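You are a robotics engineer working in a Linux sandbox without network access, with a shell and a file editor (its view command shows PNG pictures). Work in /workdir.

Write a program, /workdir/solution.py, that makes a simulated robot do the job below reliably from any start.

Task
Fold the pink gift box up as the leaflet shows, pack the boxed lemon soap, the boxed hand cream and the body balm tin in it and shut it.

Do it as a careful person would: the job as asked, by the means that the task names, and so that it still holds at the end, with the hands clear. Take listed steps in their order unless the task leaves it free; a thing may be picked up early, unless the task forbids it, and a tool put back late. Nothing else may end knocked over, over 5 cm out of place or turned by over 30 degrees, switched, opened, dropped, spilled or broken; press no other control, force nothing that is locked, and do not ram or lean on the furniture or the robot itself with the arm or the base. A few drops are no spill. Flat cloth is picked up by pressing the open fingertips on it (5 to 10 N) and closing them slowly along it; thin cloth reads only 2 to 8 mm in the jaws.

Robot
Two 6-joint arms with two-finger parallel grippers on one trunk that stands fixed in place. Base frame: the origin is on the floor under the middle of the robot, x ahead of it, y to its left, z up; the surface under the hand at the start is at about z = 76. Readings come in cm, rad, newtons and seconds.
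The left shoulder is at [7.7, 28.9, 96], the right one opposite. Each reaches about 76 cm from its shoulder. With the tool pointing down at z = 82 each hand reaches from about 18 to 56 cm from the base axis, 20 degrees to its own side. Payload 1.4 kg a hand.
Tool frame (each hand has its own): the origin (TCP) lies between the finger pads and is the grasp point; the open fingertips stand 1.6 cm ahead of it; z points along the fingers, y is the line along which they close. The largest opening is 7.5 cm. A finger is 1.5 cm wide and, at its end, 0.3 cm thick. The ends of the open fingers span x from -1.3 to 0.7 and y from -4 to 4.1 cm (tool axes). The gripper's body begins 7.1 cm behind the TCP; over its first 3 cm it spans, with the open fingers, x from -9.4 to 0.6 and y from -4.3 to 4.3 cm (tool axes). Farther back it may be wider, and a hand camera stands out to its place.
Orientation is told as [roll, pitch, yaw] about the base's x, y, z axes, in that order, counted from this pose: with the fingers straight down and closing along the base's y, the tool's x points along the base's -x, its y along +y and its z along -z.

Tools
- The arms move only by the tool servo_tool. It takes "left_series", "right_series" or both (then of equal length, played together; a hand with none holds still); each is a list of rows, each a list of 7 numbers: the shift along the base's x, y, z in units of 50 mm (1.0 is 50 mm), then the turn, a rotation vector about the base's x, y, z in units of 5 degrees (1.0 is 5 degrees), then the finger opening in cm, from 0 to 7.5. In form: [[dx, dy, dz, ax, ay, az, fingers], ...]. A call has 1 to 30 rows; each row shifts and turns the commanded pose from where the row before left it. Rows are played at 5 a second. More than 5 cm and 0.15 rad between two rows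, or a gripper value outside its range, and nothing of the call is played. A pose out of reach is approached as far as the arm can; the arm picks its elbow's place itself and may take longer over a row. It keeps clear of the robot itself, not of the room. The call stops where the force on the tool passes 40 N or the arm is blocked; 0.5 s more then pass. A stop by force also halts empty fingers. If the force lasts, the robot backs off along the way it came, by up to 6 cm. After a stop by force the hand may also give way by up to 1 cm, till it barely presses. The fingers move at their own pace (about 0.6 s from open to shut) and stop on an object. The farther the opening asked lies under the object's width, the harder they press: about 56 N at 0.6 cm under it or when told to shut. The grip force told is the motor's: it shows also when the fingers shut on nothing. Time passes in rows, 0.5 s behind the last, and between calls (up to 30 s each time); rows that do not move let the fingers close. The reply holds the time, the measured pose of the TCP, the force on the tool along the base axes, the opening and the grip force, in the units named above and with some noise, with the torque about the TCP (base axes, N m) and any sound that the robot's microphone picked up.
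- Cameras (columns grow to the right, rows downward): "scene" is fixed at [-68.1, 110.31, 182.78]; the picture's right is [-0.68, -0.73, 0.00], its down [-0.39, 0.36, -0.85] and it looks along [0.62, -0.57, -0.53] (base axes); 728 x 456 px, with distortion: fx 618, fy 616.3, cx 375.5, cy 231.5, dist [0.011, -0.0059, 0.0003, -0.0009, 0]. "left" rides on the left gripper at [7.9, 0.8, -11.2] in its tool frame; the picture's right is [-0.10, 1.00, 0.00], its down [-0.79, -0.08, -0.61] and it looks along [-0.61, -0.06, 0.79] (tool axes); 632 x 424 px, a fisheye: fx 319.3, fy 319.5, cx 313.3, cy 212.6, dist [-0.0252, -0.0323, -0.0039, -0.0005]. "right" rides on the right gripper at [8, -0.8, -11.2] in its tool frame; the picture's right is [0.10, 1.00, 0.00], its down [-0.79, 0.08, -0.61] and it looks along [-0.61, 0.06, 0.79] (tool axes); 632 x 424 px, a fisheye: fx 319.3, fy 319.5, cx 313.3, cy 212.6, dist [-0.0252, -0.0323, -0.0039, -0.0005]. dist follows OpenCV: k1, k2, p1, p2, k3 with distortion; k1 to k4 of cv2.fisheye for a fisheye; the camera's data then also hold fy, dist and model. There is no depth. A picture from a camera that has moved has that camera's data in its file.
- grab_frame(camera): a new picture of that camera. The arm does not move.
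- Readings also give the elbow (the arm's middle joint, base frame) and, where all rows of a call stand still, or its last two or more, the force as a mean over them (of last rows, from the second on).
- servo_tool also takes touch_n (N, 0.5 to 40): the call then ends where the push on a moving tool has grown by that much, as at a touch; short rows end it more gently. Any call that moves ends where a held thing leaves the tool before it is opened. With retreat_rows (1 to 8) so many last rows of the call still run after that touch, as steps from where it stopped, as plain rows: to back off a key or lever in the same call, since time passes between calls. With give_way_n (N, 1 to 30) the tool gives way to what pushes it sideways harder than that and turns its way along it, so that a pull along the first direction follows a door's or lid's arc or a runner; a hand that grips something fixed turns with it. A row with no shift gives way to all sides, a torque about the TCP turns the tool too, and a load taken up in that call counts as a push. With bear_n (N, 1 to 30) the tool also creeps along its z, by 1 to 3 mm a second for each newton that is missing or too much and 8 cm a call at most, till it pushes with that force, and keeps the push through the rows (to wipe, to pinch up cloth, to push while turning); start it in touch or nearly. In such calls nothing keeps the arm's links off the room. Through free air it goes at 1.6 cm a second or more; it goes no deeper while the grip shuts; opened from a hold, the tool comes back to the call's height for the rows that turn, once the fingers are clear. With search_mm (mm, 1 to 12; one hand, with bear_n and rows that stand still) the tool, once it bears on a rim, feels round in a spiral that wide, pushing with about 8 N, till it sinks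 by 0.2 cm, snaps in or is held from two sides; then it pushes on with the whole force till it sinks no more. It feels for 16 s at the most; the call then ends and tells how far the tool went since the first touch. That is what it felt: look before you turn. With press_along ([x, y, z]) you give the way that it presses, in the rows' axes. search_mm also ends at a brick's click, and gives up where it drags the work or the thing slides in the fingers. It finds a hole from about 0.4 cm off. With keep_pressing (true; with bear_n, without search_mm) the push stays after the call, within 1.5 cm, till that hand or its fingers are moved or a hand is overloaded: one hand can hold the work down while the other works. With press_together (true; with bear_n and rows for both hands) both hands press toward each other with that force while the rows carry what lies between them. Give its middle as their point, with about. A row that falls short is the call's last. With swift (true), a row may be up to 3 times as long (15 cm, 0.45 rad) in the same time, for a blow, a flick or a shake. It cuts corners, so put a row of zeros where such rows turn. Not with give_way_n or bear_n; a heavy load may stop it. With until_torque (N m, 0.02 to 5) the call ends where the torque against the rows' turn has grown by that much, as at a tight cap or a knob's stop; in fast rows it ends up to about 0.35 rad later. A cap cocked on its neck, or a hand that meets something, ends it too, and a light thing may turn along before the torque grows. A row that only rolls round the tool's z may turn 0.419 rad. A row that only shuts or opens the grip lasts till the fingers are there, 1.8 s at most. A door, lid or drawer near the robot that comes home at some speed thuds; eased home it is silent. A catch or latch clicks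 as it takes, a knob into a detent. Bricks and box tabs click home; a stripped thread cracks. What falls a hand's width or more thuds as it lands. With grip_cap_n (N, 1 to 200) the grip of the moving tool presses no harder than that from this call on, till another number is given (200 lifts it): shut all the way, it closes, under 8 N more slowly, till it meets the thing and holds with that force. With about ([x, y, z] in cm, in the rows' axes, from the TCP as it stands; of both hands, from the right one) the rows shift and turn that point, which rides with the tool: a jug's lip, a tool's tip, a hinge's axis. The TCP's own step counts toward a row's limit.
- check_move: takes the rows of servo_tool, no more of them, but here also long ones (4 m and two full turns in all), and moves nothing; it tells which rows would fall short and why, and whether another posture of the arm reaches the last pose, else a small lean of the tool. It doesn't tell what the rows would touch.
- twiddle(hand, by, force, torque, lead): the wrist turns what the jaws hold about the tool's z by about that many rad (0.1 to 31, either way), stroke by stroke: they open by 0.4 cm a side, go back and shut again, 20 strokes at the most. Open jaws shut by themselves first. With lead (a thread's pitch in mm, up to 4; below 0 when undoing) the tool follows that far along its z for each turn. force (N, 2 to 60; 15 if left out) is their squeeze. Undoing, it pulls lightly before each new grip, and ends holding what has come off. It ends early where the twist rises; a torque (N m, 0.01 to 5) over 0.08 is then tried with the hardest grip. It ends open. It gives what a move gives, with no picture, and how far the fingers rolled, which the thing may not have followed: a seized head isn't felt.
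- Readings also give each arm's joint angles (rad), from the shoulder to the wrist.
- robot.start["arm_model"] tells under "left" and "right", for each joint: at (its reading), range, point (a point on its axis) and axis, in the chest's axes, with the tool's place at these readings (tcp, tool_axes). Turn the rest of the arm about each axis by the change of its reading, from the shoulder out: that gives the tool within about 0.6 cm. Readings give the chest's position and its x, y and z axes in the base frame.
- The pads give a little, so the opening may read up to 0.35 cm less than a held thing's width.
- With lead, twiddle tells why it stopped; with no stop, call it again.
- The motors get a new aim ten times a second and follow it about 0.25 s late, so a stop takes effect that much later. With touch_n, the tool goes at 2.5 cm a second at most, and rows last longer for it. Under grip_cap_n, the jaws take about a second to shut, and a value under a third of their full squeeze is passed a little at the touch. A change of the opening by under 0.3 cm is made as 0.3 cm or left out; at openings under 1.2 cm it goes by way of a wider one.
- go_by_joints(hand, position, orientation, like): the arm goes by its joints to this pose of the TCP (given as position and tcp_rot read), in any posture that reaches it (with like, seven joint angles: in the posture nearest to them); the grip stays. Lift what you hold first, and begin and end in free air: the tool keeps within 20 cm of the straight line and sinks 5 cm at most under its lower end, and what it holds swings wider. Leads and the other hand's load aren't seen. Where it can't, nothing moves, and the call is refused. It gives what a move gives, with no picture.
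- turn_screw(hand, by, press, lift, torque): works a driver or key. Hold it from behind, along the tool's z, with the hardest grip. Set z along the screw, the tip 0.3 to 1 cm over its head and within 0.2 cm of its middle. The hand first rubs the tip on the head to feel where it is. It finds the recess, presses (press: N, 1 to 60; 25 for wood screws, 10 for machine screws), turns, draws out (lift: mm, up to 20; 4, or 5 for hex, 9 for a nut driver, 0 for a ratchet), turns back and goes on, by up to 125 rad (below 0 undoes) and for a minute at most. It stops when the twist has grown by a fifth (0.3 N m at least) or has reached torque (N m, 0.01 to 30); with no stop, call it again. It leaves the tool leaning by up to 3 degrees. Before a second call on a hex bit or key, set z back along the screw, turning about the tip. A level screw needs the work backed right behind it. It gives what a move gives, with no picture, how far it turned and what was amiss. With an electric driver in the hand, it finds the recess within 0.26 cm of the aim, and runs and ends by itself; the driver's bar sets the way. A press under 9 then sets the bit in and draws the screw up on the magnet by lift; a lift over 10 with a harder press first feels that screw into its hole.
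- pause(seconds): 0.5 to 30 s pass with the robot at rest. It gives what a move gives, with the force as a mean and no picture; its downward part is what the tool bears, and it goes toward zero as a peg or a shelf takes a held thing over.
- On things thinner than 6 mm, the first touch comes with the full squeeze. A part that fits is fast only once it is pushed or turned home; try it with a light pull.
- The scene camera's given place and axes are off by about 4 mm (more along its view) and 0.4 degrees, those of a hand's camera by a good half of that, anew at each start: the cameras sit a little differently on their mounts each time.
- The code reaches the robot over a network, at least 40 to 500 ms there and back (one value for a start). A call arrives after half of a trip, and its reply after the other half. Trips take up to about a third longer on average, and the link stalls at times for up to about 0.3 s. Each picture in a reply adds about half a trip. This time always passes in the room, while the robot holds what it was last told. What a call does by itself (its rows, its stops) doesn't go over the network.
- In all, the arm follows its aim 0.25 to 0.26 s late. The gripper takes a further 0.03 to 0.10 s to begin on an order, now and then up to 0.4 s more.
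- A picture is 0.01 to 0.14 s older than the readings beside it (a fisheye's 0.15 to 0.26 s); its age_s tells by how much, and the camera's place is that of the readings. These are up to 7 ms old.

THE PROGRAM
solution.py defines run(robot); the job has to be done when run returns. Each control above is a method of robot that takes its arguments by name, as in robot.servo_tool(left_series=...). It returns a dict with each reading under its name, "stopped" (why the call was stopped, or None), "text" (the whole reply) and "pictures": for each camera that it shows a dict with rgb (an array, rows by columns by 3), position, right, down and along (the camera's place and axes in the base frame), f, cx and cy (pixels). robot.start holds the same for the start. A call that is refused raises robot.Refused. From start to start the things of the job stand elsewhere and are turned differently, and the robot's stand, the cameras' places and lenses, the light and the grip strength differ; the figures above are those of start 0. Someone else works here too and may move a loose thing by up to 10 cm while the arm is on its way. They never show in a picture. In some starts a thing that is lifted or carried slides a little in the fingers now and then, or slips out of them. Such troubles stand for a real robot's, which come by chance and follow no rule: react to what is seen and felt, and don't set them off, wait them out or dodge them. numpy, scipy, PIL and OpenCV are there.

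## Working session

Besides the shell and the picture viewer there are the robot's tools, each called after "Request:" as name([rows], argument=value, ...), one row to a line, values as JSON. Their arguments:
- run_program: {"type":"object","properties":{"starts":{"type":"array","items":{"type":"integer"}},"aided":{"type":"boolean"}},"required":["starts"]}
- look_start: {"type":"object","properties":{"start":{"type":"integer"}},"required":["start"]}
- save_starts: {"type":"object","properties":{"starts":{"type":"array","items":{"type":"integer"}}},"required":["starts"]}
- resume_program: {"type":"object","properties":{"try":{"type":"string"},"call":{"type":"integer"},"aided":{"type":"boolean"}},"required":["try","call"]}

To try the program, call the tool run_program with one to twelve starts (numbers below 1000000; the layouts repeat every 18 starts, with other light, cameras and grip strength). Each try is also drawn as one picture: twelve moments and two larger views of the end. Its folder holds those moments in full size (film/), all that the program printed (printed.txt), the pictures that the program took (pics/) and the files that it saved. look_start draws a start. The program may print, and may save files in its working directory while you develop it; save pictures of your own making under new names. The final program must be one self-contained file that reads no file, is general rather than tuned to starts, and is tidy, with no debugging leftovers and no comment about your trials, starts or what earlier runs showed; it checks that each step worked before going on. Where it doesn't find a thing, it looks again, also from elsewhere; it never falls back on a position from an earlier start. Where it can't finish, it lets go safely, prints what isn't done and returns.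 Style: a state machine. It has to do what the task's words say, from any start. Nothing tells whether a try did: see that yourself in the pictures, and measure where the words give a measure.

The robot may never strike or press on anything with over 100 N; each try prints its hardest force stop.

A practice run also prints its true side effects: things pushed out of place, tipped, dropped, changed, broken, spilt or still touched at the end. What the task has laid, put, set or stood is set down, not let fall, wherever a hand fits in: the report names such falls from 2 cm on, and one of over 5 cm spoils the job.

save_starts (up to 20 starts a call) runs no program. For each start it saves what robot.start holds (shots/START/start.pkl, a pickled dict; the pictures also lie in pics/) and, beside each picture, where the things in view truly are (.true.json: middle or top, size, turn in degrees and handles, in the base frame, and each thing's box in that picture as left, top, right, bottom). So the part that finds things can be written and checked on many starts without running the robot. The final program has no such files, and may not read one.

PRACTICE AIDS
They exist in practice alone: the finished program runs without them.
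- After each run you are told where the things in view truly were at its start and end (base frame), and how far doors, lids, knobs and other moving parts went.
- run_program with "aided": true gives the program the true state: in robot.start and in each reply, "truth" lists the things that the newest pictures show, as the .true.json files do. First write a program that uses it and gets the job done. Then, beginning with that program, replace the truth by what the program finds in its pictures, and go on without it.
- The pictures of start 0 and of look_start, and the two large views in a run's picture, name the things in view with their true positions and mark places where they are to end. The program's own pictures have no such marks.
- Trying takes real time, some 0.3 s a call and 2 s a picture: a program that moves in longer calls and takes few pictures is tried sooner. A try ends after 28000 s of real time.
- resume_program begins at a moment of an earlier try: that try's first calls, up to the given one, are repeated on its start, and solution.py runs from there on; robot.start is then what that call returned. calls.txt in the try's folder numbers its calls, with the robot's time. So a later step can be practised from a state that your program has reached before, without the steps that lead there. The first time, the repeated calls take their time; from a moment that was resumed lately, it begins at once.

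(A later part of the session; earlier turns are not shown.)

```bash
cd /workdir/dev; cat x1.py shim.py build.sh off.py mock2.py
```

```text
class Job:
    def __init__(s,robot): s.bot=Bot(robot)
def fly_w(arm,tip,R,opening=None):
    q,m=inverse(arm.name,np.array(tip,float),R); assert m>.05,(tip,m); arm.fly_to(q,opening)
def main(job):
    bot=job.bot; L,Rr=bot.arms; P=bot.robot.start['pictures']
    bot.things['leaflet']=np.array([(33+.35*z,y,76+z,1) for y in range(18,60,2) for z in range(0,27,2)])
    views=[bot.view(c,P[c]) for c in (SCENE,LEFT,RIGHT)]
    bot.belief.state[:3]=bot.seek(views,vec(35,0,0),(14,22,rad(45)))
    for v in views: bot.look(v)
    cy=bot.box.place[1]
    fly_w(Rr,(32,-36,97),hand(0)); fly_w(L,(27,24,98),rz(rad(35))@hand(0,15,0)); bot.look(bot.view(LEFT))
    for arm in bot.arms:
        s=SIDE[arm.name]; pics=[]
        for x,y,z,yaw,lu,lv in ((36,4,92,0,22,0),(33,4,87,-80,0,-10),(31,2,84,20,-5,-25),(33,4,88,-100,10,-35)):
            fly_w(arm,(x,np.clip(cy-4,-8,2)+s*(y+2),z),hand(s*yaw,lu,s*lv)); v=bot.view(arm.name); bot.look(v); pics.append(v.picture)
        e,C=fit_seat(pics,arm.seat); bot.belief.measure(PART[arm.name][SEAT],e,C); x=bot.belief.state[PART[arm.name]]
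        print('cal',arm.name[0],deg(x[:12]).round(1),e[:3],deg(e[3:]))
        fly_w(arm,(24,21,96) if arm is L else (32,-36,97),hand(0))
    bot.look(bot.view(SCENE)); mark('survey')
    goal=vec(33,-9,0); arm=Rr
    for N,mu in ((6,.45),(10,.5),(10,.4)):
        box=bot.box; R=box.axes.T@hand(0,5,0); R=hand(0,5,0); p=vec(0,-5,.27); step=goal-box.state[:3]; k=min(1,6/norm(step[:2]),rad(15)/abs(step[2]+1e-6)); step*=k
        arm.fly(p+6*UP,R,opening=7.); bot.look(bot.view(RIGHT)); arm.follow(Goal(p+UP,R),speed=2,repeats=1); arm.move(Goal(p,R,-N*UP),speed=.5); tell(arm,'down')
        box=bot.box; new=Box(box.state+np.r_[step,np.zeros(14)]); p1=box.local(new.world(p)); R1=rz(step[2])@R; f=unit(p1-p)*N*mu-N*UP
        arm.move(Goal(p,R,f),Goal(p1,R1,f),speed=1,spin=.04); tell(arm,'dragged'); print('  wanted',(new.state[:3]*[1,1,57.3]).round(1),p1.round(1))
        arm.move(Goal(arm.where(),R1),Goal(p1+6*UP,R1),speed=2); bot.belief.state[:3]=new.state[:3]; bot.belief.loosen(2,6); bot.look(bot.view(RIGHT))
    fly_w(Rr,(32,-36,97),hand(0)); fly_w(L,(30,0,92),hand(-90))
    if bot.box.place[1]<1e9:
        for name,R,z,g in (('pinch',hand(-90,-2),.3,7.5),('side',hand(-90,10,-30),.3,7.5),('side2',hand(-90,0,-30),3,7.5),('over',hand(-90,15,-20),3,0),('over0',hand(-90,0,-20),3,0),('o45',hand(-45,0,-20),3,0),('o0',hand(0,0,-20),3,0),('o-135',hand(-135,0,0),3,0)):
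            o=[]
            for x in np.arange(27,15,-1.):
                q,m=inverse(LEFT,vec(x,-5,76+z),R); sh,sw=tool_step(LEFT,L.order,q)
                t=bot.robot.check_move(left_series=[[*map(float,sh/5),*map(float,deg(sw)/5),g]])['text']
                if 'body' in t or m<0.02: o=(x,round(m,2),t[:60] if name=='pinch' else ''); break
            print(name,o)


# ================================================================ DEV SHIM
import pickle, base64, sys, time
np.set_printoptions(precision=2, suppress=True, linewidth=200)
NM = lambda n: {'lid flap': 'flap'}.get(n, n).replace('right', 'near').replace('left', 'far').replace('lid wing', 'wing')
AB = lambda n: ''.join({'near': 'N', 'far': 'F'}.get(w, w[0]) for w in n.split())
class Tap:
    def __init__(s, r, n=0, T=None):
        s._r = r; s.n = n; s.start = r.start; s.T = T or {}; s.Refused = r.Refused; s.log = []; s.t = 0; s.note(r.start); s.fresh = set()
    def note(s, r):
        s.t = r.get('time', s.t); s.fresh = set()
        for t in r.get('truth') or []:
            k = NM(t['name'][14:]) if t['name'].startswith('pink') else t['name']; s.T[k] = t; s.fresh.add(k)
        for l in r.get('text', '').split('\n'):
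            if any(k in l for k in ('heard', 'out of reach', 'leant', 'stopped in', 'left the', 'slip')) and s.n: print('  TEXT', s.n, l[:150])
    def __getattr__(s, k):
        def call(**kw):
            s.n += 1; r = getattr(s._r, k)(**kw)
            if k != 'check_move': s.note(r)
            return r
        return call
def true_pose(tap):
    t = tap.T.get('')
    if t is None: return None
    p = np.r_[t['centre'][:2], wrap(rad(t['yaw'] - 180))]
    p[:2] -= (rz(p[2]) @ tilted(t['tilt'], ZERO))[:2]
    return p
def angles(tap):
    return ' '.join(f"{AB(n)}{tap.T[n]['now']:.0f}" + '?' * (n not in tap.fresh) for n in BLANK.names[1:] if n in tap.T and abs(tap.T[n]['now']) >= 1)
def errors(bot):
    tap = bot.robot; p = true_pose(tap)
    if p is None: return str((bot.belief.state[:3] * [1, 1, 57.3]).round(1)) + ' ' + ' '.join(f'{AB(n)}{bot.box[n]:.0f}' for n in BLANK.names[1:] if abs(bot.box[n]) > 2)
    return 'e' + str(((bot.belief.state[:3] - p) * [1, 1, 57.3]).round(1)) + '?' * ('' not in tap.fresh) + ' ' + ' '.join(f"{AB(n)}{bot.box[n]:.0f}/{tap.T[n]['now']:.0f}" for n in BLANK.names[1:] if n in tap.fresh and abs(bot.box[n] - tap.T[n]['now']) > 3)
def tell(arm, tag, pad=ZERO):
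    bot = arm.bot; at, R = arm.pose(pad); p = true_pose(bot.robot)
    print(' ', tag, arm.name[0], at.round(1), 'F', (bot.box.axes.T @ arm.force).round().astype(int), 'g%.1f' % arm.width, angles(bot.robot), '' if p is None else (p * [1, 1, 57.3]).round(1))
def plain(o):
    if isinstance(o, Belief): return ('B', o.__dict__)
    return o
def dump(job):
    bot = job.bot; skip = ('robot', 'bot', 'belief', 'left', 'right', 'arms', 'states')
    f = lambda o: {k: v for k, v in o.__dict__.items() if k not in skip}
    return pickle.dumps(dict(job=f(job), bot=f(bot), belief=f(bot.belief), arms=[f(a) for a in bot.arms], n=bot.robot.n, T=bot.robot.T))
def undump(data, robot):
    d = pickle.loads(data); job = Job.__new__(Job); bot = job.bot = Bot.__new__(Bot); bot.belief = Belief()
    bot.left, bot.right = bot.arms = Arm.__new__(Arm), Arm.__new__(Arm); bot.robot = robot and Tap(robot, d['n'], d['T'])
    for o, v in zip((job, bot, bot.belief, *bot.arms), (d['job'], d['bot'], d['belief'], *d['arms'])): o.__dict__.update(v)
    for a in bot.arms: a.bot = bot
    return job
JOB = [None]
def mark(name):
    tap = JOB[0].bot.robot; open(f'm{tap.n}.pkl', 'wb').write(dump(JOB[0])); p = true_pose(tap)
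    print(f'## {name} @{tap.n} t{tap.t:.0f}', angles(tap), '' if p is None else (p * [1, 1, 57.3]).round(1))
_look, _view = Bot.look, Bot.view
def view(self, camera, picture=None):
    before = dump(JOB[0]); v = _view(self, camera, picture); v.before, v.call = before, 0 if picture else self.robot.n; return v
def look(self, view, *guesses, **kw):
    before = dump(JOB[0]); fit = _look(self, view, *guesses, **kw)
    self.robot.log.append(dict(call=view.call, camera=view.camera, state=before, guesses=guesses, fresh=self.robot.fresh, pic={k: v for k, v in view.picture.items() if k != 'rgb'}))
    print(f'  look@{view.call} {view.camera[0]} {fit.found[0]:.0f}/{fit.expected[0]:.0f} s{fit.surprise:.0f}' + ' BAD' * (not fit.sound), errors(self)); return fit
Bot.look, Bot.view = look, view
BLOB = None
MOCK = False
def run(robot):
    job = JOB[0] = undump(base64.b64decode(BLOB), robot) if BLOB else Job(Tap(robot)); t0 = time.time()
    so = sys.stdout
    if not MOCK: sys.stdout = open('log.txt', 'w', buffering=1)
    try: main(job)
    except Exception:
        if MOCK: raise
        import traceback; traceback.print_exc(file=sys.stdout); print(traceback.format_exc()[-300:], file=so)
    finally:
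        pickle.dump(job.bot.robot.log, open('looks.pkl', 'wb')); open('end.pkl', 'wb').write(dump(job)); print('END calls', job.bot.robot.n, 'sim %.0f real %.0f' % (job.bot.robot.t, time.time() - t0)); sys.stdout = so
#!/bin/bash
# build.sh [run call] files... : solution = src + shim + files
cd /workdir/dev; B=""
if [[ $1 =~ ^[0-9]+$ ]]; then d=$(ls -d ../runs/$(printf %03d $1)_*); B="BLOB = b'$(base64 -w0 $d/m$2.pkl)'"; shift; shift; fi
cat ../src/*.py shim.py "$@" > ../solution.py; echo "$B" >> ../solution.py; python3 -m py_compile ../solution.py && echo built
"""offline replay of logged looks"""
import glob,os,json
exec(''.join(open(f).read() for f in sorted(glob.glob('/workdir/src/*.py'))+['/workdir/dev/shim.py']))
Bot.look,Bot.view=_look,_view
if 'Job' not in globals():
    class Job: pass
def tile(ims,cols,path='/tmp/a.png',scale=1):
    ims=[cv2.resize(i,None,fx=scale,fy=scale,interpolation=cv2.INTER_AREA if scale<1 else cv2.INTER_CUBIC) for i in ims]
    h=max(i.shape[0] for i in ims); w=max(i.shape[1] for i in ims); rows=-(-len(ims)//cols); o=np.zeros((rows*h,cols*w,3),np.uint8)
    for k,i in enumerate(ims): o[k//cols*h:k//cols*h+i.shape[0],k%cols*w:k%cols*w+i.shape[1]]=i
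    cv2.imwrite(path,o[...,::-1])
def folder(n,s=None): return sorted(glob.glob(f'/workdir/runs/{n:03d}_start{"*" if s is None else s}'))[0]
def looks(n,s=None):
    d=folder(n,s); L=pickle.load(open(d+'/looks.pkl','rb')); files=sorted(glob.glob(d+'/pics/*.png'),key=lambda f:int(os.path.basename(f).split('_')[0])); J={}
    for f in files:
        j=json.load(open(f[:-4]+'.json')); J[f]=j
    for e in L:
        c=[f for f in files if f.endswith(e['camera']+'.png') and np.allclose(J[f]['position'],e['pic']['position'],atol=.011) and abs(J[f].get('age_s',0)-e['pic'].get('age_s',0))<1e-3]
        e['file']=c[0] if c else None
    return [e for e in L if e['file']]
def revive(e):
    job=undump(e['state'],None); pic=dict(e['pic'],rgb=cv2.imread(e['file'])[...,::-1].copy()); b=copy.deepcopy(job.bot.belief)
    v=job.bot.view(e['camera'],pic); job.bot.belief=b; v.place(b.state); e['T']=pickle.loads(e['state'])['T']; return job,v
def truth_box(T,default=None,fresh=None):
    st=np.zeros(BOX_SIZE) if default is None else default.state.copy()
    for n,t in T.items():
        if 'now' in t and n in BLANK.names: st[crease_index(n)]=rad(t['now'])
    st[:3]=*T['']['centre'][:2],wrap(rad(T['']['yaw']-180)); x0=st[:3].copy()
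    P=[(BLANK.names.index(n or 'base'),t['centre']) for n,t in T.items() if n in ('','front wall','wall top','back wall','lid','near side','far side') and (fresh is None or n in fresh or n=='')]
    def f(x):
        st[:3]=x; R,t=Box(st,T['']['tilt']).frames()
        return np.concatenate([(R[i]@np.r_[(lambda o:(o.min(0)+o.max(0))/2)(BLANK.panels[BLANK.names[i]][3]),0]+t[i]-c)[:2] for i,c in P]+[[(x[2]-x0[2])*3]])
    f(least_squares(f,x0).x); return Box(st,T['']['tilt'])
def draw(v,belief,text=''):
    v.place(belief.state); im=v.picture['rgb'].copy(); im[v.clear==0]//=2; E=Edges(v,belief.box)
    if len(E.point):
        sh,f=find_edges(v,E.pixel,E.normal,np.full(len(E.point),3.),E.strip,E.lined)
        for p,f,g,l in zip(E.pixel,f,f&(abs(sh)<1.5),E.lined): cv2.circle(im,(int(p[0]*8),int(p[1]*8)),12,(0,255,255*int(l)) if g else (255,255,0) if f else (255,0,0),-1,cv2.LINE_AA,3)
    cv2.putText(im,text,(5,20),0,.6,(255,255,0),2); return im
"""kinematic dry run with rendered-free looks: perfect arm, the belief is taken as true"""
import sys,runpy,pickle,os,numpy as np,json,glob
from scipy.spatial.transform import Rotation as Rot
os.makedirs('/tmp/mock',exist_ok=True); os.chdir('/tmp/mock'); G=runpy.run_path('/workdir/solution.py')['run'].__globals__
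globals().update({k:v for k,v in G.items() if not k.startswith('__')})
class M:
    class Refused(Exception): pass
    def __init__(s,n):
        s.start=st=pickle.load(open(f'/workdir/shots/{n}/start.pkl','rb')); s.n=0; s.rows=0
        s.c={h:(np.array(st[h+'_position']),Rot.from_euler('xyz',st[h+'_tcp_rot']).as_matrix()@DOWN) for h in HANDS}; s.g={h:7.5 for h in HANDS}
        if G['BLOB']:
            j=undump(base64.b64decode(G['BLOB']),None)
            for a in j.bot.arms: p,R,*_=forward(a.name,a.order); s.c[a.name]=p-R@TIP,R; s.g[a.name]=a.opening
        s.c0={h:(np.array(st[h+'_position']),Rot.from_euler('xyz',st[h+'_tcp_rot']).as_matrix()@DOWN) for h in HANDS}
    def rep(s):
        r={'stopped':None,'text':'','time':s.rows*.2+s.n*.7,'pictures':{}}
        for h,(p,R) in s.c.items():
            r[h+'_position']=list(p); r[h+'_tcp_rot']=list(Rot.from_matrix(R@DOWN).as_euler('xyz')); r[h+'_contact_force']=np.zeros(3); r[h+'_grip_width']=max(s.g[h],.2)
        return r
    def servo_tool(s,**k):
        s.n+=1; s.rows+=max(len(k.get(h+'_series',[])) for h in HANDS)
        for h in HANDS:
            assert len(k.get(h+'_series',[]))<=30
            for row in k.get(h+'_series',[]):
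                row=np.array(row); assert norm(row[:3])<=1 and norm(row[3:6])*5<=8.59 and 0<=row[6]<=7.5,row
                p,R=s.c[h]; s.c[h]=(p+5*row[:3],turn(rad(5*row[3:6]))@R); s.g[h]=row[6]
        return s.rep()
    def check_move(s,**k): return {'text':'ok'}
    def pause(s,seconds): s.rows+=seconds*5; return s.rep()
    def grab_frame(s,camera):
        pic=dict(s.start['pictures'][camera]); pic['mock']=True
        if camera!=SCENE:
            (p0,R0),(p,R)=s.c0[camera],s.c[camera]; T=R@R0.T; pic['position']=p+T@(pic['position']-p0)
            for k in ('right','down','along'): pic[k]=T@pic[k]
        return {'pictures':{camera:pic}}
real=G['_look']
def fake(self,view,*g,**kw):
    if not view.picture.get('mock'): return real(self,view,*g,**kw)
    f=Fit.__new__(Fit); b=self.belief; e=Edges(view,b.box); f.found=f.expected=e.carried.sum(0); f.sound=len(e.point)>=20; f.surprise=0; f.share=1
    if f.sound: J=e.slopes(view,b.state); b.cov=np.linalg.inv(np.linalg.inv(b.cov)+J.T@J/EDGE_NOISE**2)
    return f
G['MOCK']=True; G['_look']=fake; G['fit_seat']=lambda p,s:(np.zeros(6),np.eye(6)*1e-6)
if os.path.exists('/workdir/dev/mock_extra.py'): exec(open('/workdir/dev/mock_extra.py').read())
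for n in map(int,sys.argv[1:]):
    so=sys.stdout; sys.stdout=open(f'/tmp/mock/out{n}','w'); e='ok'
    try: G['run'](M(n))
    except Exception as x:
        import traceback; tb=traceback.extract_tb(x.__traceback__); e=repr(x)+' '+' > '.join(f'{t.name}:{t.lineno}' for t in tb[2:])
    sys.stdout.close(); sys.stdout=so; print(n,e,os.popen(f"grep -E '!!|END|not done|Setback' /tmp/mock/out{n} | cut -c1-150 | head -8").read().strip())
```

```bash
cd /workdir/dev; cat lib2.py lib3.py
```

```text
KQ=np.array([80,80,80,10,10,10.]); Z3=np.zeros(3)
def hand(yaw,lu=0,lv=0):
    """turned by yaw, tipped toward +v by lv, then toward +u by lu (deg)"""
    return ry(-rad(lu))@rx(rad(lv))@rz(rad(yaw))@R_DOWN
class D2(Dev):
    def __init__(s,robot): Dev.__init__(s,robot); s.dq={h:np.zeros(6) for h in HANDS}
    def Rw(s): return rz(s.box[2]-np.pi)
    def P(s,p): return np.r_[s.box[:2],TABLE]+s.Rw()@np.asarray(p,float)
    def now(s,h):
        q=ik(h,*read_pose(s.r,h))[0]; p,R=s.cal.true(h,q,g=grav(h,q)-KQ*(ik(h,*s.cmd[h])[0]-q)); return p+R@TIP,R
    def aim(s,h):
        q=ik(h,*s.cmd[h])[0]-s.dq[h]; p,R=s.cal.true(h,q,g=grav(h,q)-KQ*s.dq[h]); return p+R@TIP,R
    def loc(s,h,off=Z3): p,R=s.now(h); return s.Rw().T@(p+R@off-np.r_[s.box[:2],TABLE])
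    def tb(s):
        b=[t for t in s.r['truth'] if t['name']=='pink gift box']
        return np.r_[b[0]['centre'][:2],rad(b[0]['yaw'])] if b else None
    def sync(s):
        t=s.tb()
        if t is not None: s.box=t+[-0.4,0.5,rad(1.0)]
        else: print('no truth')
    def way(s,h,pts,R,off=Z3,g=None,v=1.5,w=0.1,dq=None,M=Z3):
        """pts: p or (p,F) or (p,F,R) in the work frame; F is what the finger exerts"""
        out=[]; p0,R0=s.aim(h); p0=p0+R0@off; d0=s.dq[h]; g=s.g[h] if g is None else g; x=s.cal.x[h]
        for e in pts:
            e=(e,) if np.ndim(e[0])==0 else e
            p1=s.P(e[0]); F=s.Rw()@(np.asarray(e[1],float) if len(e)>1 else Z3); R1=s.Rw()@(e[2] if len(e)>2 else R)
            _,_,P,Z=fk(h,ik(h,p1-R1@(off+TIP),R1)[0],True); d1=(np.cross(Z,(p1-P)/100)@F+Z@(s.Rw()@M))/KQ if dq is None else dq; a=logr(R1@R0.T)
            n=int(np.ceil(max(np.linalg.norm(p1-p0)/v,np.linalg.norm(a)/w+np.linalg.norm(d1-d0)/0.04,1e-6)))
            g0=g; g1=e[3] if len(e)>3 else g
            for k in range(1,n+1):
                t=k/n; g=g0+(g1-g0)*t; Rk=rv(a*t)@R0; d=d0+(d1-d0)*t; q,m=ik(h,p0+(p1-p0)*t-Rk@(off+TIP),Rk); q=q-x[:6]-x[6:12]*(grav(h,q)-KQ*d)+d
                if m<0 or min((q-LIM[:,0]).min(),(LIM[:,1]-q).min())<0.01: print('REACH',h,e[0],deg(q),m)
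                out.append((*fk(h,q),g))
            a,b=fk(h,q),fk(h,q-d); gp=np.linalg.norm(a[0]-b[0]),np.linalg.norm(logr(a[1]@b[1].T))
            if gp[0]>9 or gp[1]>.3: print('REACH gap',h,e[0],np.round(gp,2))
            p0,R0,d0=p1,R1,d1
        s.dq[h]=d0
        return out
    def tell(s,h,tag,off=Z3):
        d=s.Rw().T@s.now(h)[1][:,2]
        print(tag,h[0],np.round(s.loc(h,off),1),'ln %.0f %.0f'%(deg(np.arctan2(d[0],-d[2])),deg(np.arcsin(d[1]))),'F',np.round(s.Rw().T@s.r[h+'_contact_force']).astype(int),'g %.1f %.0f'%(s.r[h+'_grip_width'],s.r[h+'_gripper_force']),s.ang())
    def do(s,h,pts,R,off=Z3,g=None,v=1.5,tag=None,M=Z3,w=.1,**kw):
        s.play({h:s.way(h,pts,R,np.asarray(off,float),g,v,w,M=M)},**kw)
        if tag is not None: s.tell(h,tag,off)
    def follow(s,h,pts,R,off=Z3,tol=.2,n=3,v=.7,tag=None,g=None):
        off=np.asarray(off,float)
        for i,p in enumerate(list(pts)+[pts[-1]]*n):
            p,Ri=p if len(p)==2 else (p,R)
            if i>=len(pts) and np.linalg.norm(s.loc(h,off)-p)<tol: break
            d=ik(h,*s.cmd[h])[0]-ik(h,*read_pose(s.r,h))[0]; d*=min(1,1/(np.abs(d/rad([5,7,6,13,13,13])).max()+1e-9))
            s.play({h:s.way(h,[p],Ri,off,g,v,dq=d)})
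            if tag is not None and tag.endswith('+'): s.tell(h,tag,off)
        if tag is not None and not tag.endswith('+'): s.tell(h,tag+str(i),off)
    def fly(s,h,p,R,g=None,**kw): s.dq[h]=np.zeros(6); return Dev.fly(s,h,p,R,g,**kw)
    def over(s,h,p,R,off=Z3,g=None): R=s.Rw()@R; s.fly(h,s.P(p)-R@off,R,g)
    def up(s,h,z=12): p=s.loc(h); s.do(h,[[p[0],p[1],z]],s.Rw().T@s.aim(h)[1],v=3)
    def hold(s,h,u,v,R,P=22,z0=8,tag=None):
        if z0: s.over(h,[u,v,z0],R,g=0)
        s.do(h,[[u,v,1.2]]*(z0>0)+[([u,v,.3],[0,0,-P])],R,v=2.5,tag=tag)
    def drag(s,h,x,y,P=6,n=2):
        for i in range(n):
            R=s.Rw().T@s.aim(h)[1]; d=s.Rw().T@np.r_[np.array([x,y])-s.box[:2],0]; p=s.loc(h); f=unit(d)*P*.7-[0,0,P]; p[2]=.3
            if np.linalg.norm(d)<.5: break
            s.do(h,[(p,[0,0,-P]),(p,f),(p+d,f),(p+d,[0,0,-P])],R,v=1); s.sync(); s.tell(h,'drag')
    def ang(s):
        T=s.r['truth']; b=[t for t in T if t['name']=='pink gift box']
        nm=lambda n:''.join({'right':'N','left':'F'}.get(w,w[0]) for w in n[14:].split())
        return ' '.join(sorted(f"{nm(t['name'])}={t['now']:.0f}" for t in T if 'now' in t and abs(t['now'])>=1))+(f" |{b[0]['centre'][0]},{b[0]['centre'][1]},{b[0]['yaw']:.0f},t{b[0]['tilt']:.0f}" if b else '')
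UP=np.array([0,0,1.])
def arc(hinge,out,L,a,Fr,Ft,drop=0):
    a=rad(a); er=np.cos(a)*out+np.sin(a)*UP; et=-np.sin(a)*out+np.cos(a)*UP
    return hinge+L*er-drop*UP,Ft*et-Fr*er

def pinch(B,h,edge,out,yaw,cap=14,P=24,steps=(8,14,20),gap=.7):
    ax=np.cross(out,UP); Rt=lambda t:rv(rad(t)*ax)@hand(yaw); fy=np.sign(Rt(0)[:,1]@out); A=lambda w:np.array([0,-fy*(w/2+.27),0])
    pa=edge+out*(gap-7.77); R=Rt(-2)
    B.over(h,pa+6*UP,R,A(7.5),7.5); B.follow(h,[pa+1.2*UP],R,A(7.5),v=2); B.do(h,[(pa+.27*UP,-6*UP)],R,A(7.5),v=.4,M=-.15*ax)
    pa=B.loc(h,A(7.5)); B.do(h,[(pa,-P*UP)],R,A(7.5),M=-.35*ax)
    B.play({h:[(*B.cmd[h],0.)]*6},grip_cap_n=cap); w=B.r[h+'_grip_width']; B.tell(h,'shut',A(w))
    for t in steps:
        B.do(h,[(B.loc(h,A(w))*[1,1,0]+pa*UP,-P*UP)],Rt(t),A(w),M=.3*ax,w=.03); w=B.r[h+'_grip_width']; B.tell(h,t,A(w))
    B.r=B.robot.pause(seconds=3)
    B.do(h,[pa+.3*UP,pa+6*UP],Rt(t),A(7.5),g=7.5,v=2,tag='off',grip_cap_n=200); B.sync()
def side(B,h,sg,v,a0,th=10):
    R=hand(-90*SIDE[h],-th*sg,-30*SIDE[h]); fy=np.sign(R[0,1]*sg); off=np.array([0.3,3.75*fy,0]); out=np.array([sg,0,0.]); H=np.array([9.15*sg,v,0])
    at=lambda r,z:H+r*out+[0,0,z]
    B.over(h,at(6.,7),R,off,7.5); B.follow(h,[at(6.,.8)],R,off,v=2)
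    for a in (25,40,55): B.do(h,[arc(H,out,5.14,a,4,4,1.3)],R,off,v=.7,tag=a)
    B.follow(h,[at(r,3.5) for r in (1,0,-.8)],R,off,tag='f+')
    B.do(h,[at(2,3.5)],R,off,tag='free'); B.up(h)
def tipat(H,e0,n0,r,a,R):
    a=rad(a); er=np.cos(a)*e0+np.sin(a)*n0; et=-np.sin(a)*e0+np.cos(a)*n0; t=R.T@et
    return H+r*er-(.135+.6*abs(t[0])+.27*abs(t[1]))*et
X=np.array([1.,0,0]); Y=np.array([0,1.,0])
def ear(B,h,su,sv,sig=82,last=165,tag=''):
    c,s_=np.cos(rad(sig)),np.sin(rad(sig)); er=su*c*X+s_*UP; et=-su*s_*X+c*UP; H=np.array([9.15*su,8.35*sv,.13])+2.2*er
    Ra=lambda a:hand(50*sv,np.interp(a,[0,90,160],[25,5,-10] if su<0 else [-10,0,15]),-20*sv)
    if su<0 and sv<0: Ra=lambda a:hand(np.interp(a,[0,90],[-68,-50]),np.interp(a,[0,90,160],[13,3,-10]),np.interp(a,[0,90],[0,15]))
    T=lambda a,r=4.8:(tipat(H,sv*Y,et,r,a,Ra(a)),Ra(a))
    p,R=T(-15); B.over(h,p+6*UP,R,g=0); B.do(h,[p],R,v=2)
    B.follow(h,[T(k) for k in (0,20,45,70,95,120,140,155,last)],R,tag=tag,n=1,v=1)
    B.do(h,[(T(k)[0],Z3,T(k)[1]) for k in np.linspace(last,65,5)],R,tag='free')
    p,R=T(65); B.do(h,[p+7*UP],R,v=2.5)
def grip(B,h,g,n=4,**kw): B.play({h:[(*B.cmd[h],float(g))]*n},**kw)
def wait(B,t): B.r=B.robot.pause(seconds=t)
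def turn_ear(B,h,su,sv,last=152,r=4.3,z=3.2):
    H=np.array([9.15*su,8.35*sv,z]); d=lambda e:np.cos(rad(e))*sv*Y-np.sin(rad(e))*su*X
    Ra=lambda e:hand(-90*su*sv+e*su*sv); T=lambda e:(H+r*d(e),Z3,Ra(e)); e0=0 if su>0 else 32
    p=H+4*d(0)+.8*su*X
    B.over(h,p+6*UP,Ra(e0),g=7.5); B.follow(h,[p],Ra(e0),v=2,tol=.4,n=2)
    B.do(h,[T(e0)],None,g=0,v=.8); grip(B,h,0,2); B.tell(h,'shut')
    B.do(h,[T(e) for e in np.linspace(e0,90,8)[1:]],None)
    B.do(h,[T(e) for e in np.linspace(90,last,7)[1:]],None,tag='end'); wait(B,4)
    B.do(h,[T(e) for e in np.linspace(last,80,7)[1:]],None)
    grip(B,h,3); B.do(h,[T(80)[0]+6*UP],Ra(80),v=2.5,tag='free')
def carry(B,h,su,v,goal):
    R=hand(-90*SIDE[h]); p=np.array([9.15*su,v,3.])
    B.over(h,p+[su,0,6],R,g=7.5); B.follow(h,[p],R,v=2,tol=.4,n=2); grip(B,h,0); B.tell(h,'pinched'); return R,p
def chain(f,b,r=3.6,k=.65):
    """outer face of the inner wall: (inward, up) from the front hinge on the table"""
    d=lambda a:np.array([-np.cos(rad(a)),np.sin(rad(a))])
    return np.array([0,.13])+5.1*d(f)+.7*d(f+min(k*b,45+b/4))+r*d(f+b)-.135*d(f+b+90)
def rollpose(f,b,u,F,w=None,t=50,r=2.8):
    Bp=chain(f,b,r); A=np.array([-.135-2.4*np.cos(rad(f)),2.4])
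    if w is None: w=np.linalg.norm(Bp-A); t=deg(np.arctan2(*(Bp-A)[::-1]))
    c=Bp-w/2*np.array([np.cos(rad(t)),np.sin(rad(t))])
    return (np.array([u,8.65-c[0],c[1]]),np.array([0,-F[0],F[1]]),hand(0,0,-max(t,0)),float(w))
class Count:
    def __init__(s,r,n): s._r=r; s.n=n; s.start=r.start
    def __getattr__(s,k): s.n+=1; return getattr(s._r,k)
def mark(B,name): B.keep(name); print('MARK',name,B.robot.n)
def overfold(B,h,su,a0,P=22):
    sd=SIDE[h]; R=hand(-90*sd,15,-20*sd) if su<0 else hand(-20*sd,0,-15*sd); H=np.array([9.15*su,4*sd,.13]); T=lambda a,r=4:tipat(H,su*X,UP,r,a,R)
    p=T(a0-8,4.2)*[1,1,0]+su*X; B.over(h,p+8*UP,R,g=0); B.do(h,[p+2.5*UP],R)
    B.follow(h,[T(k) for k in np.linspace(a0,135,4)],R,n=0); B.do(h,[(T(146),[-5*su,2*-sd,-P])],R,tag='press',v=.5)
    B.do(h,[T(k) for k in np.linspace(135,75,5)],R,tag='free'); B.up(h,12)
def move_box(B,h,su,v,goal):
    R,p=carry(B,h,su,v,None); B.box=np.array(goal,float); B.follow(h,[p],R,v=1.5,tag='moved'); grip(B,h,4); B.up(h,10); B.sync()
def park(B,h): B.up(h,9.5); B.fly(h,[27,10 if h=='left' else -34,92],hand(0))
def holdb(B,h,v,P=20,u=0): B.hold(h,u,v,hand(-90*SIDE[h],0,-35*SIDE[h]),P,z0=10); B.sync()
def tr(B,name):
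    t=[t['now'] for t in B.r['truth'] if t['name']=='pink gift box '+name]; return t[0] if t else 148
def overfold2(B,h,su,a0,target=151,P=21):
    sd=SIDE[h]; R=hand(-90*sd,15,-20*sd) if su<0 else hand(-20*sd,0,-10*sd); H=np.array([9.15*su,3*sd,.13]); T=lambda a,r=4.4:tipat(H,su*X,UP,r,a,R)
    p=T(a0-10,4.2)*[1,1,0]+su*X; Ru=R if su<0 else hand(-20*sd,14,-10*sd); B.over(h,p+8*UP,Ru,g=0); B.do(h,[p+3.6*UP],R)
    B.follow(h,[T(k) for k in np.linspace(a0,132,4)],R,n=0); F=np.array([9 if su<0 else -6,2*-sd,-P]); B.do(h,[(T(143),F)],R,tag='press',v=.5); o=[]
    for i in range(25):
        d=B.loc(h)-T(0,0)*[1,1,0]-.13*UP; a=deg(np.arctan2(d[2],d[0]*su)); t=tr(B,'right side' if su<0 else 'left side'); o.append(f'{a:.0f}/{t:.0f}/{np.hypot(d[0],d[2]):.1f}')
        if t>=target: break
        B.do(h,[(T(min(t+3,target+2)),F)],R)
    print(*o); B.do(h,[T(k) for k in np.linspace(138,75,5)],R,tag='free'); B.do(h,[T(75)+6*UP],Ru)
def overfold3(B,h,su,a0,P=15):
    sd=SIDE[h]; R=hand(-90*sd,15,-20*sd) if su<0 else hand(-20*sd,0,-10*sd); H=np.array([9.15*su,3*sd,.13]); T=lambda a,r=4.4:tipat(H,su*X,UP,r,a,R)
    p=T(a0-10,4.2)*[1,1,0]+su*X; Ru=R if su<0 else hand(-20*sd,14,-10*sd); B.over(h,p+8*UP,Ru,g=0); B.do(h,[p+3*UP],R)
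    B.follow(h,[T(k) for k in np.linspace(a0,132,4)],R,n=0); F=np.array([6 if su<0 else -5,2*-sd,-P]); B.do(h,[(T(143),F)],R,tag='press',v=.5); wait(B,6); B.tell(h,'dwell')
    B.do(h,[T(k) for k in np.linspace(138,75,5)],R,tag='free'); B.do(h,[T(75)+6*UP],Ru)
```

```bash
cd /workdir/dev; cat lib4.py lib5.py lib6.py
```

```text
def dirv(a): return np.array([0,np.cos(rad(a)),np.sin(rad(a))])
def iwpt(f,b,r,u=0,k=.55): return np.array([u,8.65,.135])+5.1*dirv(f)+.7*dirv(f+min(k*b,45+b/4))+r*dirv(f+b)
def fork(f,b,u,zA=3.6,r=3.,Mb=22,Mf=20):
    A=np.array([u,8.65,.135])+zA*dirv(f)+.2*dirv(f-90); Bp=iwpt(f,b,r,u)+.135*dirv(f+b-90); 
    if Bp[2]<A[2]: A=np.array([u,8.65,.135])+(Bp[2]-.135)*dirv(f)+.2*dirv(f-90); zA=Bp[2]-.135
    d=Bp-A; w=np.linalg.norm(d); t=deg(np.arctan2(d[2],-d[1]))
    Fb=Mb/(r+.4)*dirv(f+b+90); Fa=max(0,Mf-np.cross(Bp-[u,8.65,.135],Fb)[0])/zA*dirv(f+90); c=(A+Bp)/2
    return c,Fa+Fb,hand(0,0,-t),float(w),(np.cross(A-c,Fa)+np.cross(Bp-c,Fb))/100
def track(B,h,c,F,R,w,M=Z3,tag=None,gain=.6,v=.5):
    b=getattr(B,'bias',Z3); B.do(h,[(c+b,F,R,w)],None,M=M,v=v,w=.06); e=c-B.loc(h); B.bias=b+gain*e*[0,1,1]
    if tag is not None: print(tag,'e',np.round(e[1:],1),'t%.0f/%.0f'%(deg(np.arcsin(R[1,2])),deg(np.arcsin((B.Rw().T@B.now(h)[1])[1,2]))),'w%.1f/%.1f'%(w,B.r[h+'_grip_width']),' '.join(x for x in B.ang().split() if 'be=' not in x))
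def prefold(B,h,u=-3,w=3.5):
    R=hand(0,0,-35); A=np.array([0,w/2,0])*np.sign(R[1,1]); holdb(B,'right',-2); B.over(h,[u,21,5],R,A,w)
    B.follow(h,[[u,20.4,.45]],R,A,v=2)
    B.do(h,[([u,19.6,.25],[0,0,-1]),([u,18.6,.25],[0,-3,0])],R,A,v=.5,tag='under')
    E=lambda f,d:(iwpt(f,14,4.93,u)-d*dirv(55),2.2*dirv(f+97)-1.5*dirv(f+7))
    B.do(h,[E(10,1.3),E(22,1.6),E(34,2.1),E(42,2.4)],R,A,v=.7,tag='raised')
    T=lambda f,b,F=Z3:(iwpt(f,b,2.5,u),F,hand(0,0,f+b-90),0.)
    B.do(h,[T(42,14,2*dirv(140))],R,v=.3); grip(B,h,0,2); B.tell(h,'pinched'); M=np.array([.22,0,0])
    B.do(h,[T(55,18),T(66,22)],None,M=M,tag='66'); wait(B,3)
    B.do(h,[T(50,42),T(30,72,-2*UP),T(10,102,-6*UP)],None,M=M,tag='102'); wait(B,4)
    B.do(h,[T(20,82),T(33,58)],None); grip(B,h,5); B.do(h,[iwpt(33,58,7.5,u)],hand(0,0,-10),tag='free')
def approach(B,h,u,f0=30,w=7.5):
    R=hand(0,0,-48); A=np.array([0,w/2,0])*np.sign(R[1,1]); Q=lambda f,r,F=0:(np.array([u,8.65,.135])+r*dirv(f)+.2*dirv(f-90),F*dirv(f+90))
    B.do(h,[([u,17,9],Z3,hand(0,0,-25),w),([u,16.5,4],Z3,hand(0,0,-42),w)],R,A,v=2); B.follow(h,[Q(f0-12,6.2)[0]],R,A,v=1.5,n=1)
    B.do(h,[Q(f0-10,4.4)],R,A,v=.7,tag='in')
    R=hand(0,0,-54); B.do(h,[Q(f0+10,4.2,2.5),Q(55,4,4.5),Q(70,3.8,5.5)],R,A,v=.6,tag='70')
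    for f in (80,86,88): B.follow(h,[Q(f,3.6)[0]],R,A,n=0,tag='f%d'%f)
def lidf(b,l):
    e=rad(b+l); c=np.array([0,-np.cos(e),np.sin(e)]); n=np.array([0,np.sin(e),np.cos(e)])
    return np.array([0,-8.65-5.11*np.cos(rad(b)),.135+5.11*np.sin(rad(b))]),c,n
def wingpose(su,w,b,l,tau=0,r=3.2,s=13.2):
    o,c,n=lidf(b,l); d=su*np.cos(rad(w))*X+np.sin(rad(w))*n; t=rad(tau); z=-(c*np.cos(t)+d*np.sin(t)); x=-(d*np.cos(t)-c*np.sin(t))
    return o+8.7*su*X+s*c+r*d,np.array([x,np.cross(z,x),z]).T
def flappose(b,l,f,u=2,r=2.3,tau=-25):
    o,c,n=lidf(b,l); d=np.cos(rad(f))*c+np.sin(rad(f))*n; z=-d; x=-X; R=np.array([x,np.cross(z,x),z]).T
    return o+16.27*c+r*d+u*X,R@ry(rad(tau))
PW=np.array([-9.15,4,2.8]); EDGE=np.array([0,8.78,0]); RW=hand(-90,0,-27)
def tilted(t,p): return EDGE+rx(-rad(t))@(p-EDGE)
def both(B,A,C,**kw):
    n=max(len(A),len(C)); pick=lambda P:[P[int(np.ceil(k*len(P)/n))-1] for k in range(1,n+1)]
    B.play({'left':pick(A),'right':pick(C)},**kw)
def take_side(B):
    h='left'; B.over(h,PW+6*UP,RW,g=4); B.follow(h,[PW],RW,v=2,tol=.3,n=2); grip(B,h,0); B.tell(h,'side')
def shift(B,goal,t=0,P=12):
    h='left'; p,R=tilted(t,PW),rx(-rad(t))@RW; B.do(h,[p],R); B.box=np.array([goal[0],goal[1],rad(180+goal[2])]); B.do(h,[p],R); B.follow(h,[p],R,v=1.5,n=1,tag='moved')
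    tb=[x for x in B.r['truth'] if x['name']=='pink gift box']
    if tb:
        B.sync(); B.box[:2]-=(B.Rw()@tilted(t,Z3))[:2]
    B.t=t
    if P and not t: B.do(h,[(B.loc(h),-P*UP)],RW)
def raise_lid(B):
    L,h='left','right'; T=lambda t:(tilted(t,PW),Z3,rx(-rad(t))@RW); M=np.array([-.07,0,0])
    def Q(t,b,l,gap,F=0,ln=45):
        o,c,n=lidf(b,l); return tilted(t,o+16*c-gap*n),F*n,hand(-75,15,ln)
    B.fly(h,B.P([0,-38,9]),B.Rw()@hand(-75,15,30),g=0)
    B.do(L,[T(t) for t in (10,20,27)],None,M=M,tag='tilt')
    B.do(h,[Q(27,-3,-2,5)],None,v=2,tag='under')
    both(B,B.way(L,[T(18),T(9),(PW,-12*UP,RW)],None,w=.05),B.way(h,[Q(18,15,8,1.5,1),Q(9,35,12,.5,1),Q(0,52,12,.3,1)],None)); B.tell(h,'half')
    B.do(h,[Q(0,70,10,.3,1,40),Q(0,90,14,.3,1,40)],None,tag='90'); wait(B,4)
    B.do(h,[Q(0,70,10,.3,0,40),Q(0,50,4,3,0,40)],None,tag='free')
    B.do(h,[B.loc(h)+[0,-4,6]],hand(-75,15,30))
def ear_again(B,h,su,sv,e0=80,last=110,r=4.3,z=3.2):
    H=np.array([9.15*su,8.35*sv,z]); d=lambda e:np.cos(rad(e))*sv*Y-np.sin(rad(e))*su*X
    Ra=lambda e:hand(-90*su*sv+e*su*sv); T=lambda e:(H+r*d(e),Z3,Ra(e))
    B.over(h,T(e0)[0]+6*UP,Ra(e0),g=4); B.follow(h,[T(e0)[0]],Ra(e0),v=2,n=1); grip(B,h,0)
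    B.do(h,[T(e) for e in np.linspace(e0,last,7)[1:]],None,tag='end'); wait(B,4)
    B.do(h,[T(e) for e in np.linspace(last,97,5)[1:]],None); grip(B,h,3); B.do(h,[T(97)[0]+6*UP],Ra(97),v=2.5,tag='free')
def wing(B,su,b,l,last=158,b1=None,tau=5):
    h='right'; T=rx(-rad(B.t)); o,c,n=lidf(b,l); b1=b1 or b
    def W(w): p,R=wingpose(su,w,np.interp(w,[0,60],[b,b1]),l,tau,3.7); return tilted(B.t,p),Z3,T@R
    p,_,R=W(0); c=-R[:,2]; B.over(h,p+8*c,R,g=7.5); B.do(h,[p+3*c],R,v=2); B.follow(h,[p],R,v=1,tol=.3,n=2); B.snap(h); grip(B,h,0); B.tell(h,'wing')
    M=T@(su*.18*np.cross(X,n))
    B.do(h,[W(w) for w in np.linspace(0,90,7)[1:]],None,M=M,tag='90')
    B.do(h,[W(w) for w in np.linspace(90,last,6)[1:]],None,M=M,tag='end'); wait(B,4); B.snap(h); B.tell(h,'dwell'); b1=b
    B.do(h,[W(w) for w in np.linspace(last,95,6)[1:]],None,tag='back'); grip(B,h,3); p,_,R=W(95); B.do(h,[p-10*R[:,2]],R,v=2.5,tag='free')
def flap(B,b,l,last=108):
    h='right'; o,c,n=lidf(b,l); W=lambda b,l,f:(lambda p,R:(p,Z3,R))(*flappose(b,l,f))
    p,_,R=W(b,l,0); B.over(h,p-6*R[:,2],R,g=7.5); B.follow(h,[p],R,v=1,tol=.3,n=2); grip(B,h,0); B.tell(h,'flap')
    B.do(h,[W(b+(24-b)*t,l+(5-l)*t,last*t) for t in np.linspace(0,1,9)[1:]],None,M=np.array([-.15,0,0]),tag='end'); wait(B,4)
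    B.do(h,[W(24+(b+3-24)*t,5+(l-5)*t,last+(55-last)*t) for t in np.linspace(0,1,7)[1:]],None,tag='back'); grip(B,h,5)
    p,_,R=W(b+3,l,55); B.do(h,[p-6*R[:,2]],R,tag='free')
def high(B,u=0,v=-24,z=31): B.over('right',[u,v,z],hand(60,0,35))
GOODS={'boxed hand cream':(3.,[(5,0,90)]),'boxed lemon soap':(4.8,[(-2.5,-3.8,0),(-3.3,-3.2,90)]),'body balm tin':(5.2,[(-2.8,3.7,a) for a in range(0,180,30)])}
def gr(az,al,be): return rz(rad(az))@rx(rad(al))@ry(rad(be))@R_DOWN
def plan_good(B,name,c,yaw):
    w,spots=GOODS[name]; F=frames(B.A); P=np.vstack([CG[n]@F[n][0].T+F[n][1] for n in PANELS if n!='base']); o=[]
    cand=sorted((abs(al)+.6*abs(be),al,be) for al in range(-33,34,3) for be in range(-45,46,5)); put={}
    for cost,al,be in cand:
        for h in HANDS:
            for az in (range(-180,180,15) if 'tin' in name else (yaw,yaw+180)):
                R=gr(az,al,be); tip=np.r_[c[:2],77.7]
                if (HULL[4:]@R.T+tip)[:,2].min()<77 or min(ik(h,tip+k*UP-R@TIP,R)[1] for k in (0,4))<.12: continue
                if (h,be) not in put:
                    s=[]
                    for u,v,a in spots:
                        for a2 in (a,a+180):
                            Rp=gr(a2,0,be); p=np.array([u,v,1.]); Rw=B.Rw()@Rp
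                            if min(ik(h,B.P(p+k*UP)-Rw@TIP,Rw)[1] for k in (0,8))>.15: s.append((min(1.5,min(np.min(hand_dist((P-p-k*UP)@Rp,w+1)) for k in (0,3,6))),-len(s),p,Rp))
                    put[h,be]=max(s,key=lambda e:e[:2]) if s else (0,)
                if put[h,be][0]>.5: o.append((ik(h,tip-R@TIP,R)[1],h,R,tip,*put[h,be][2:]))
        if o: print(name,al,be); return max(o,key=lambda e:e[0])[1:]
def pack(B,name,c,yaw):
    h,R,tip,p,Rp=plan_good(B,name,c,yaw); w=GOODS[name][0]; t=B.Rw().T@(tip-np.r_[B.box[:2],TABLE]); R=B.Rw().T@R
    if abs(R[2,1])<.12: B.over(h,t+4*UP,R,g=min(7.5,w+2.5)); B.snap(h); B.follow(h,[t],R,v=1.5,tol=.3,n=2,tag='at'); grip(B,h,0,5,grip_cap_n=20); B.tell(h,'held')
    else:
        sg=-np.sign(R[2,1]); A=lambda g:np.array([0,sg*g/2,0]); n=t*[1,1,0]+unit(sg*R[:,1]*[1,1,0])*(w/2+.9)+UP
        B.over(h,n+4*UP,R,A(7.5),7.5); B.snap(h); B.follow(h,[n+.6*UP],R,A(7.5),v=1.5,tag='near'); B.do(h,[(n,-3*UP)],R,A(7.5))
        c=n-R@A(w); B.do(h,[(c,-3*UP,R,w)],None,v=.3,grip_cap_n=20); grip(B,h,0,4); B.tell(h,'held'); t=c
    B.do(h,[t+4*UP,t+[-8,0,9]],R,v=2.5); B.snap(h); B.over(h,p+9*UP,Rp); B.follow(h,[p+3*UP],Rp,v=2,n=1); B.follow(h,[p],Rp,v=1,n=1,tag='down'); grip(B,h,w+1.,3,grip_cap_n=200); B.do(h,[p+9*UP],Rp,v=2.5)
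    print([(t['centre'],t['yaw'],t['tilt']) for t in B.r['truth'] if t['name']==name]); return h
def lidpt(b,l,s,gap=0): o,c,n=lidf(b,l); return o+s*c-(.135+gap)*n
def flappt(th,f,r,gap=0):
    o,c,n=lidf(90,90-th); d=np.cos(rad(f))*c+np.sin(rad(f))*n; m=np.sin(rad(f))*c-np.cos(rad(f))*n
    return o+16.27*c+r*d+(.135+gap)*m,m
def close1(B,u=2):
    L,h='left','right'; RL=hand(0,0,-50); B.over(L,[-u,11,5],RL,g=0); B.follow(L,[[-u,9.1,3.8]],RL,n=1,tag='stop')
    R=lambda lv:hand(0,0,lv); sg=np.sign(R(0)[1,1]); U=np.array([0,sg*3.63,0]); D=np.array([0,-sg*3.5,0]); b=B.A['bw']
    B.over(h,lidpt(b,0,15.5,2.5)+u*X,R(55),U,7.); B.snap(h)
    Q=lambda b,l,s,F=1:(lidpt(b,l,s)+u*X,F*lidf(b,l)[2],R(55))
    B.do(h,[Q(b+5,0,15.5,.5),Q(60,3,15),Q(78,8,13)],None,U,tag='78')
    B.do(h,[Q(89,14,10,1.5)],None,U,tag='89'); B.snap(L)
    B.do(h,[Q(90,26,8,2.5),Q(90,36,6.8,3)],None,U,tag='36',v=.8)
    A=np.array([u,-8.8,3.3]); B.follow(h,[(A,R(55))],None,D,n=1,tag='fork'); B.snap(L)
    for lv in (48,42,37): B.do(h,[(A,np.array([0,1,-2]),R(lv))],None,D,M=np.array([-.15,0,0]),w=.04,tag='lv%d'%lv)
    B.snap(L); B.snap(h)
def close2(B,th,u=2):
    L,h='left','right'; RL=hand(0,0,-50); R=lambda lv:hand(0,0,lv); sg=np.sign(R(0)[1,1]); D=np.array([0,-sg*3.5,0]); A=np.array([u,-8.8,3.3])
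    P=lambda th,f,r,F,gap=.1:(flappt(th,f,r,gap)[0]-u*X,-F*flappt(th,f,r)[1])
    B.do(L,[[-u,13,5],[-u,12.5,10.5],P(th,55,3,0,1)],RL,v=1.5,tag='round')
    for f,F in ((70,1),(85,2),(103,3)): B.do(L,[P(th,f,3,F)],RL,v=.5,tag='f%d'%f)
    B.follow(L,[P(th,103,3,0)[0]],RL,n=1,tag='in'); B.snap(L); B.tell(h,'r',D)
    both(B,B.way(L,[P(9,98,1.6,3)],RL,v=.4),B.way(h,[(A,np.array([0,3,-2]),R(26))],None,D,M=np.array([-.15,0,0]),w=.04)); B.tell(L,'down'); B.snap(L)
    B.do(L,[[-u,12,8]],RL,tag='off'); B.do(h,[(A,np.array([0,0,-6]),R(15))],None,D,M=np.array([-.35,0,0]),w=.04,tag='shut')
    B.do(L,[[-u,8,9],[-u,6.5,6.5],([-u,6.5,5.4],-8*UP)],RL,tag='press'); wait(B,4)
    B.do(h,[A+[0,-3,8]],R(15),D,v=2); B.do(L,[[-u,8,9],[-u,16,14]],RL,tag='free'); wait(B,5); B.snap(L); B.tell(L,'end')
def close3(B,u=2,ul=-2,ln=-38):
    L,h='left','right'; RL=hand(0,0,ln); R=lambda lv:hand(0,0,lv); sg=np.sign(R(0)[1,1]); D=np.array([0,-sg*3.5,0]); A=np.array([u,-8.8,3.3]); M=np.array([-.12,0,0])
    B.do(h,[(A,np.array([0,1,-2]),R(42))],None,D,M=M,w=.04,tag='lv42'); th=min(90-tr(B,'lid'),32); th=th if th>0 else 28
    P=lambda th,f,r,F,gap=.15:(flappt(th,f,r,gap)[0]+ul*X,-F*flappt(th,f,r)[1])
    B.do(L,[[ul,13,5],[ul,12.5,11.5],P(th,55,3.7,0,.8)],RL,v=1.5,tag='round')
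    both(B,B.way(L,[P(th,70,3.7,1),P(th,85,3.6,2)],RL,v=.5),B.way(h,[(A,np.array([0,3,-2]),R(42))],None,D,M=M)); B.tell(L,'85')
    both(B,B.way(L,[P(th,112,3.5,4)],RL,v=.4),B.way(h,[(A,np.array([0,4,-2]),R(42))],None,D,M=M)); B.tell(L,'112')
    for i in range(3):
        o=B.loc(h,D)*[0,1,0]+[0,.15,5.25]; p=B.loc(L)*[0,1,1]; rho=np.linalg.norm(p-o); print('rho',rho)
        if rho<15.7: break
        e=(rho-15.4)*unit(p-o); c=B.Rw().T@(B.aim(L)[0]-np.r_[B.box[:2],TABLE]); B.do(L,[(c-e,-4*Y)],RL,v=.4,tag='more')
    B.snap(L); c=B.Rw().T@(B.aim(L)[0]-np.r_[B.box[:2],TABLE]); o=np.array([ul,-8.65,5.25]); d=c-o; a=np.arctan2(d[2],d[1])
    both(B,B.way(L,[(o+rx(-a*k)@d,-4*Y) for k in (.5,.9)],RL,v=.4),B.way(h,[(A,np.array([0,4,-2]),R(27))],None,D,M=M,w=.04)); B.tell(L,'down'); B.snap(L)
    B.do(L,[[ul,9,7.5],[ul,11,9]],RL,tag='off'); B.do(h,[(A,np.array([0,0,-6]),R(18))],None,D,M=np.array([-.35,0,0]),w=.04,tag='shut')
    B.do(L,[[ul,8,9],[ul,6.5,6.5],([ul,6.5,5.4],-8*UP)],RL,tag='press'); wait(B,4)
    B.do(h,[A+[0,-3,8]],R(15),D,v=2); B.do(L,[[ul,8,9],[ul,12,14]],RL,tag='free'); wait(B,5); B.snap(L); B.tell(L,'end')
def step2(B,T,tag,v=.5,k=1.):
    P={}
    for h,(p,R,off) in T.items():
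        d=ik(h,*B.cmd[h])[0]-ik(h,*read_pose(B.r,h))[0]; P[h]=B.way(h,[p],R,off,v=v,w=.05,dq=k*d)
    both(B,P['left'],P['right']); print(tag,'eR',np.round(T['right'][0]-B.loc('right',T['right'][2]),1),'eL',np.round(T['left'][0]-B.loc('left'),1),'lv%.0f'%deg(np.arcsin((B.Rw().T@B.now('right')[1])[1,2])),*[x for x in B.ang().split() if x[0] in 'bl|'])
def close4(B,u=2,ul=-2,ln=-38):
    L,h='left','right'; RL=hand(0,0,ln); R=lambda lv:hand(0,0,lv); sg=np.sign(R(0)[1,1]); D=np.array([0,-sg*3.5,0]); A=np.array([u,-8.9,3.3]); M=np.array([-.12,0,0])
    P=lambda th,f,r,gap=.15:flappt(th,f,r,gap)[0]+ul*X
    B.do(L,[[ul,13,5],[ul,12.5,11.5],P(26,55,3.7,.8)],RL,v=1.5,tag='round')
    for lv,th,f,r in ((39,26,60,3.7),(39,26,85,3.6),(39,26,110,3.5),(39,26,112,3.4),(33,19,110,3.2),(28,13,108,2.8),(25,10,104,2.2)):
        step2(B,{h:(A,R(lv),D),L:(P(th,f,r)-(f>100)*.9*Y,RL,Z3)},'%d/%d'%(th,f)); B.snap(L)
    B.snap(L); B.do(L,[[ul,9,7.5],[ul,11,9]],RL,tag='off'); B.do(h,[(A,np.array([0,0,-4]),R(18))],None,D,M=np.array([-.3,0,0]),w=.04,tag='shut')
    B.do(L,[[ul,8,9],[ul,6.5,6.5],([ul,6.5,5.4],-8*UP)],RL,tag='press'); wait(B,4)
    B.do(h,[A+[0,-3,8]],R(15),D,v=2); B.do(L,[[ul,8,9],[ul,12,14]],RL,tag='free'); wait(B,5); B.snap(L); B.tell(L,'end')
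```

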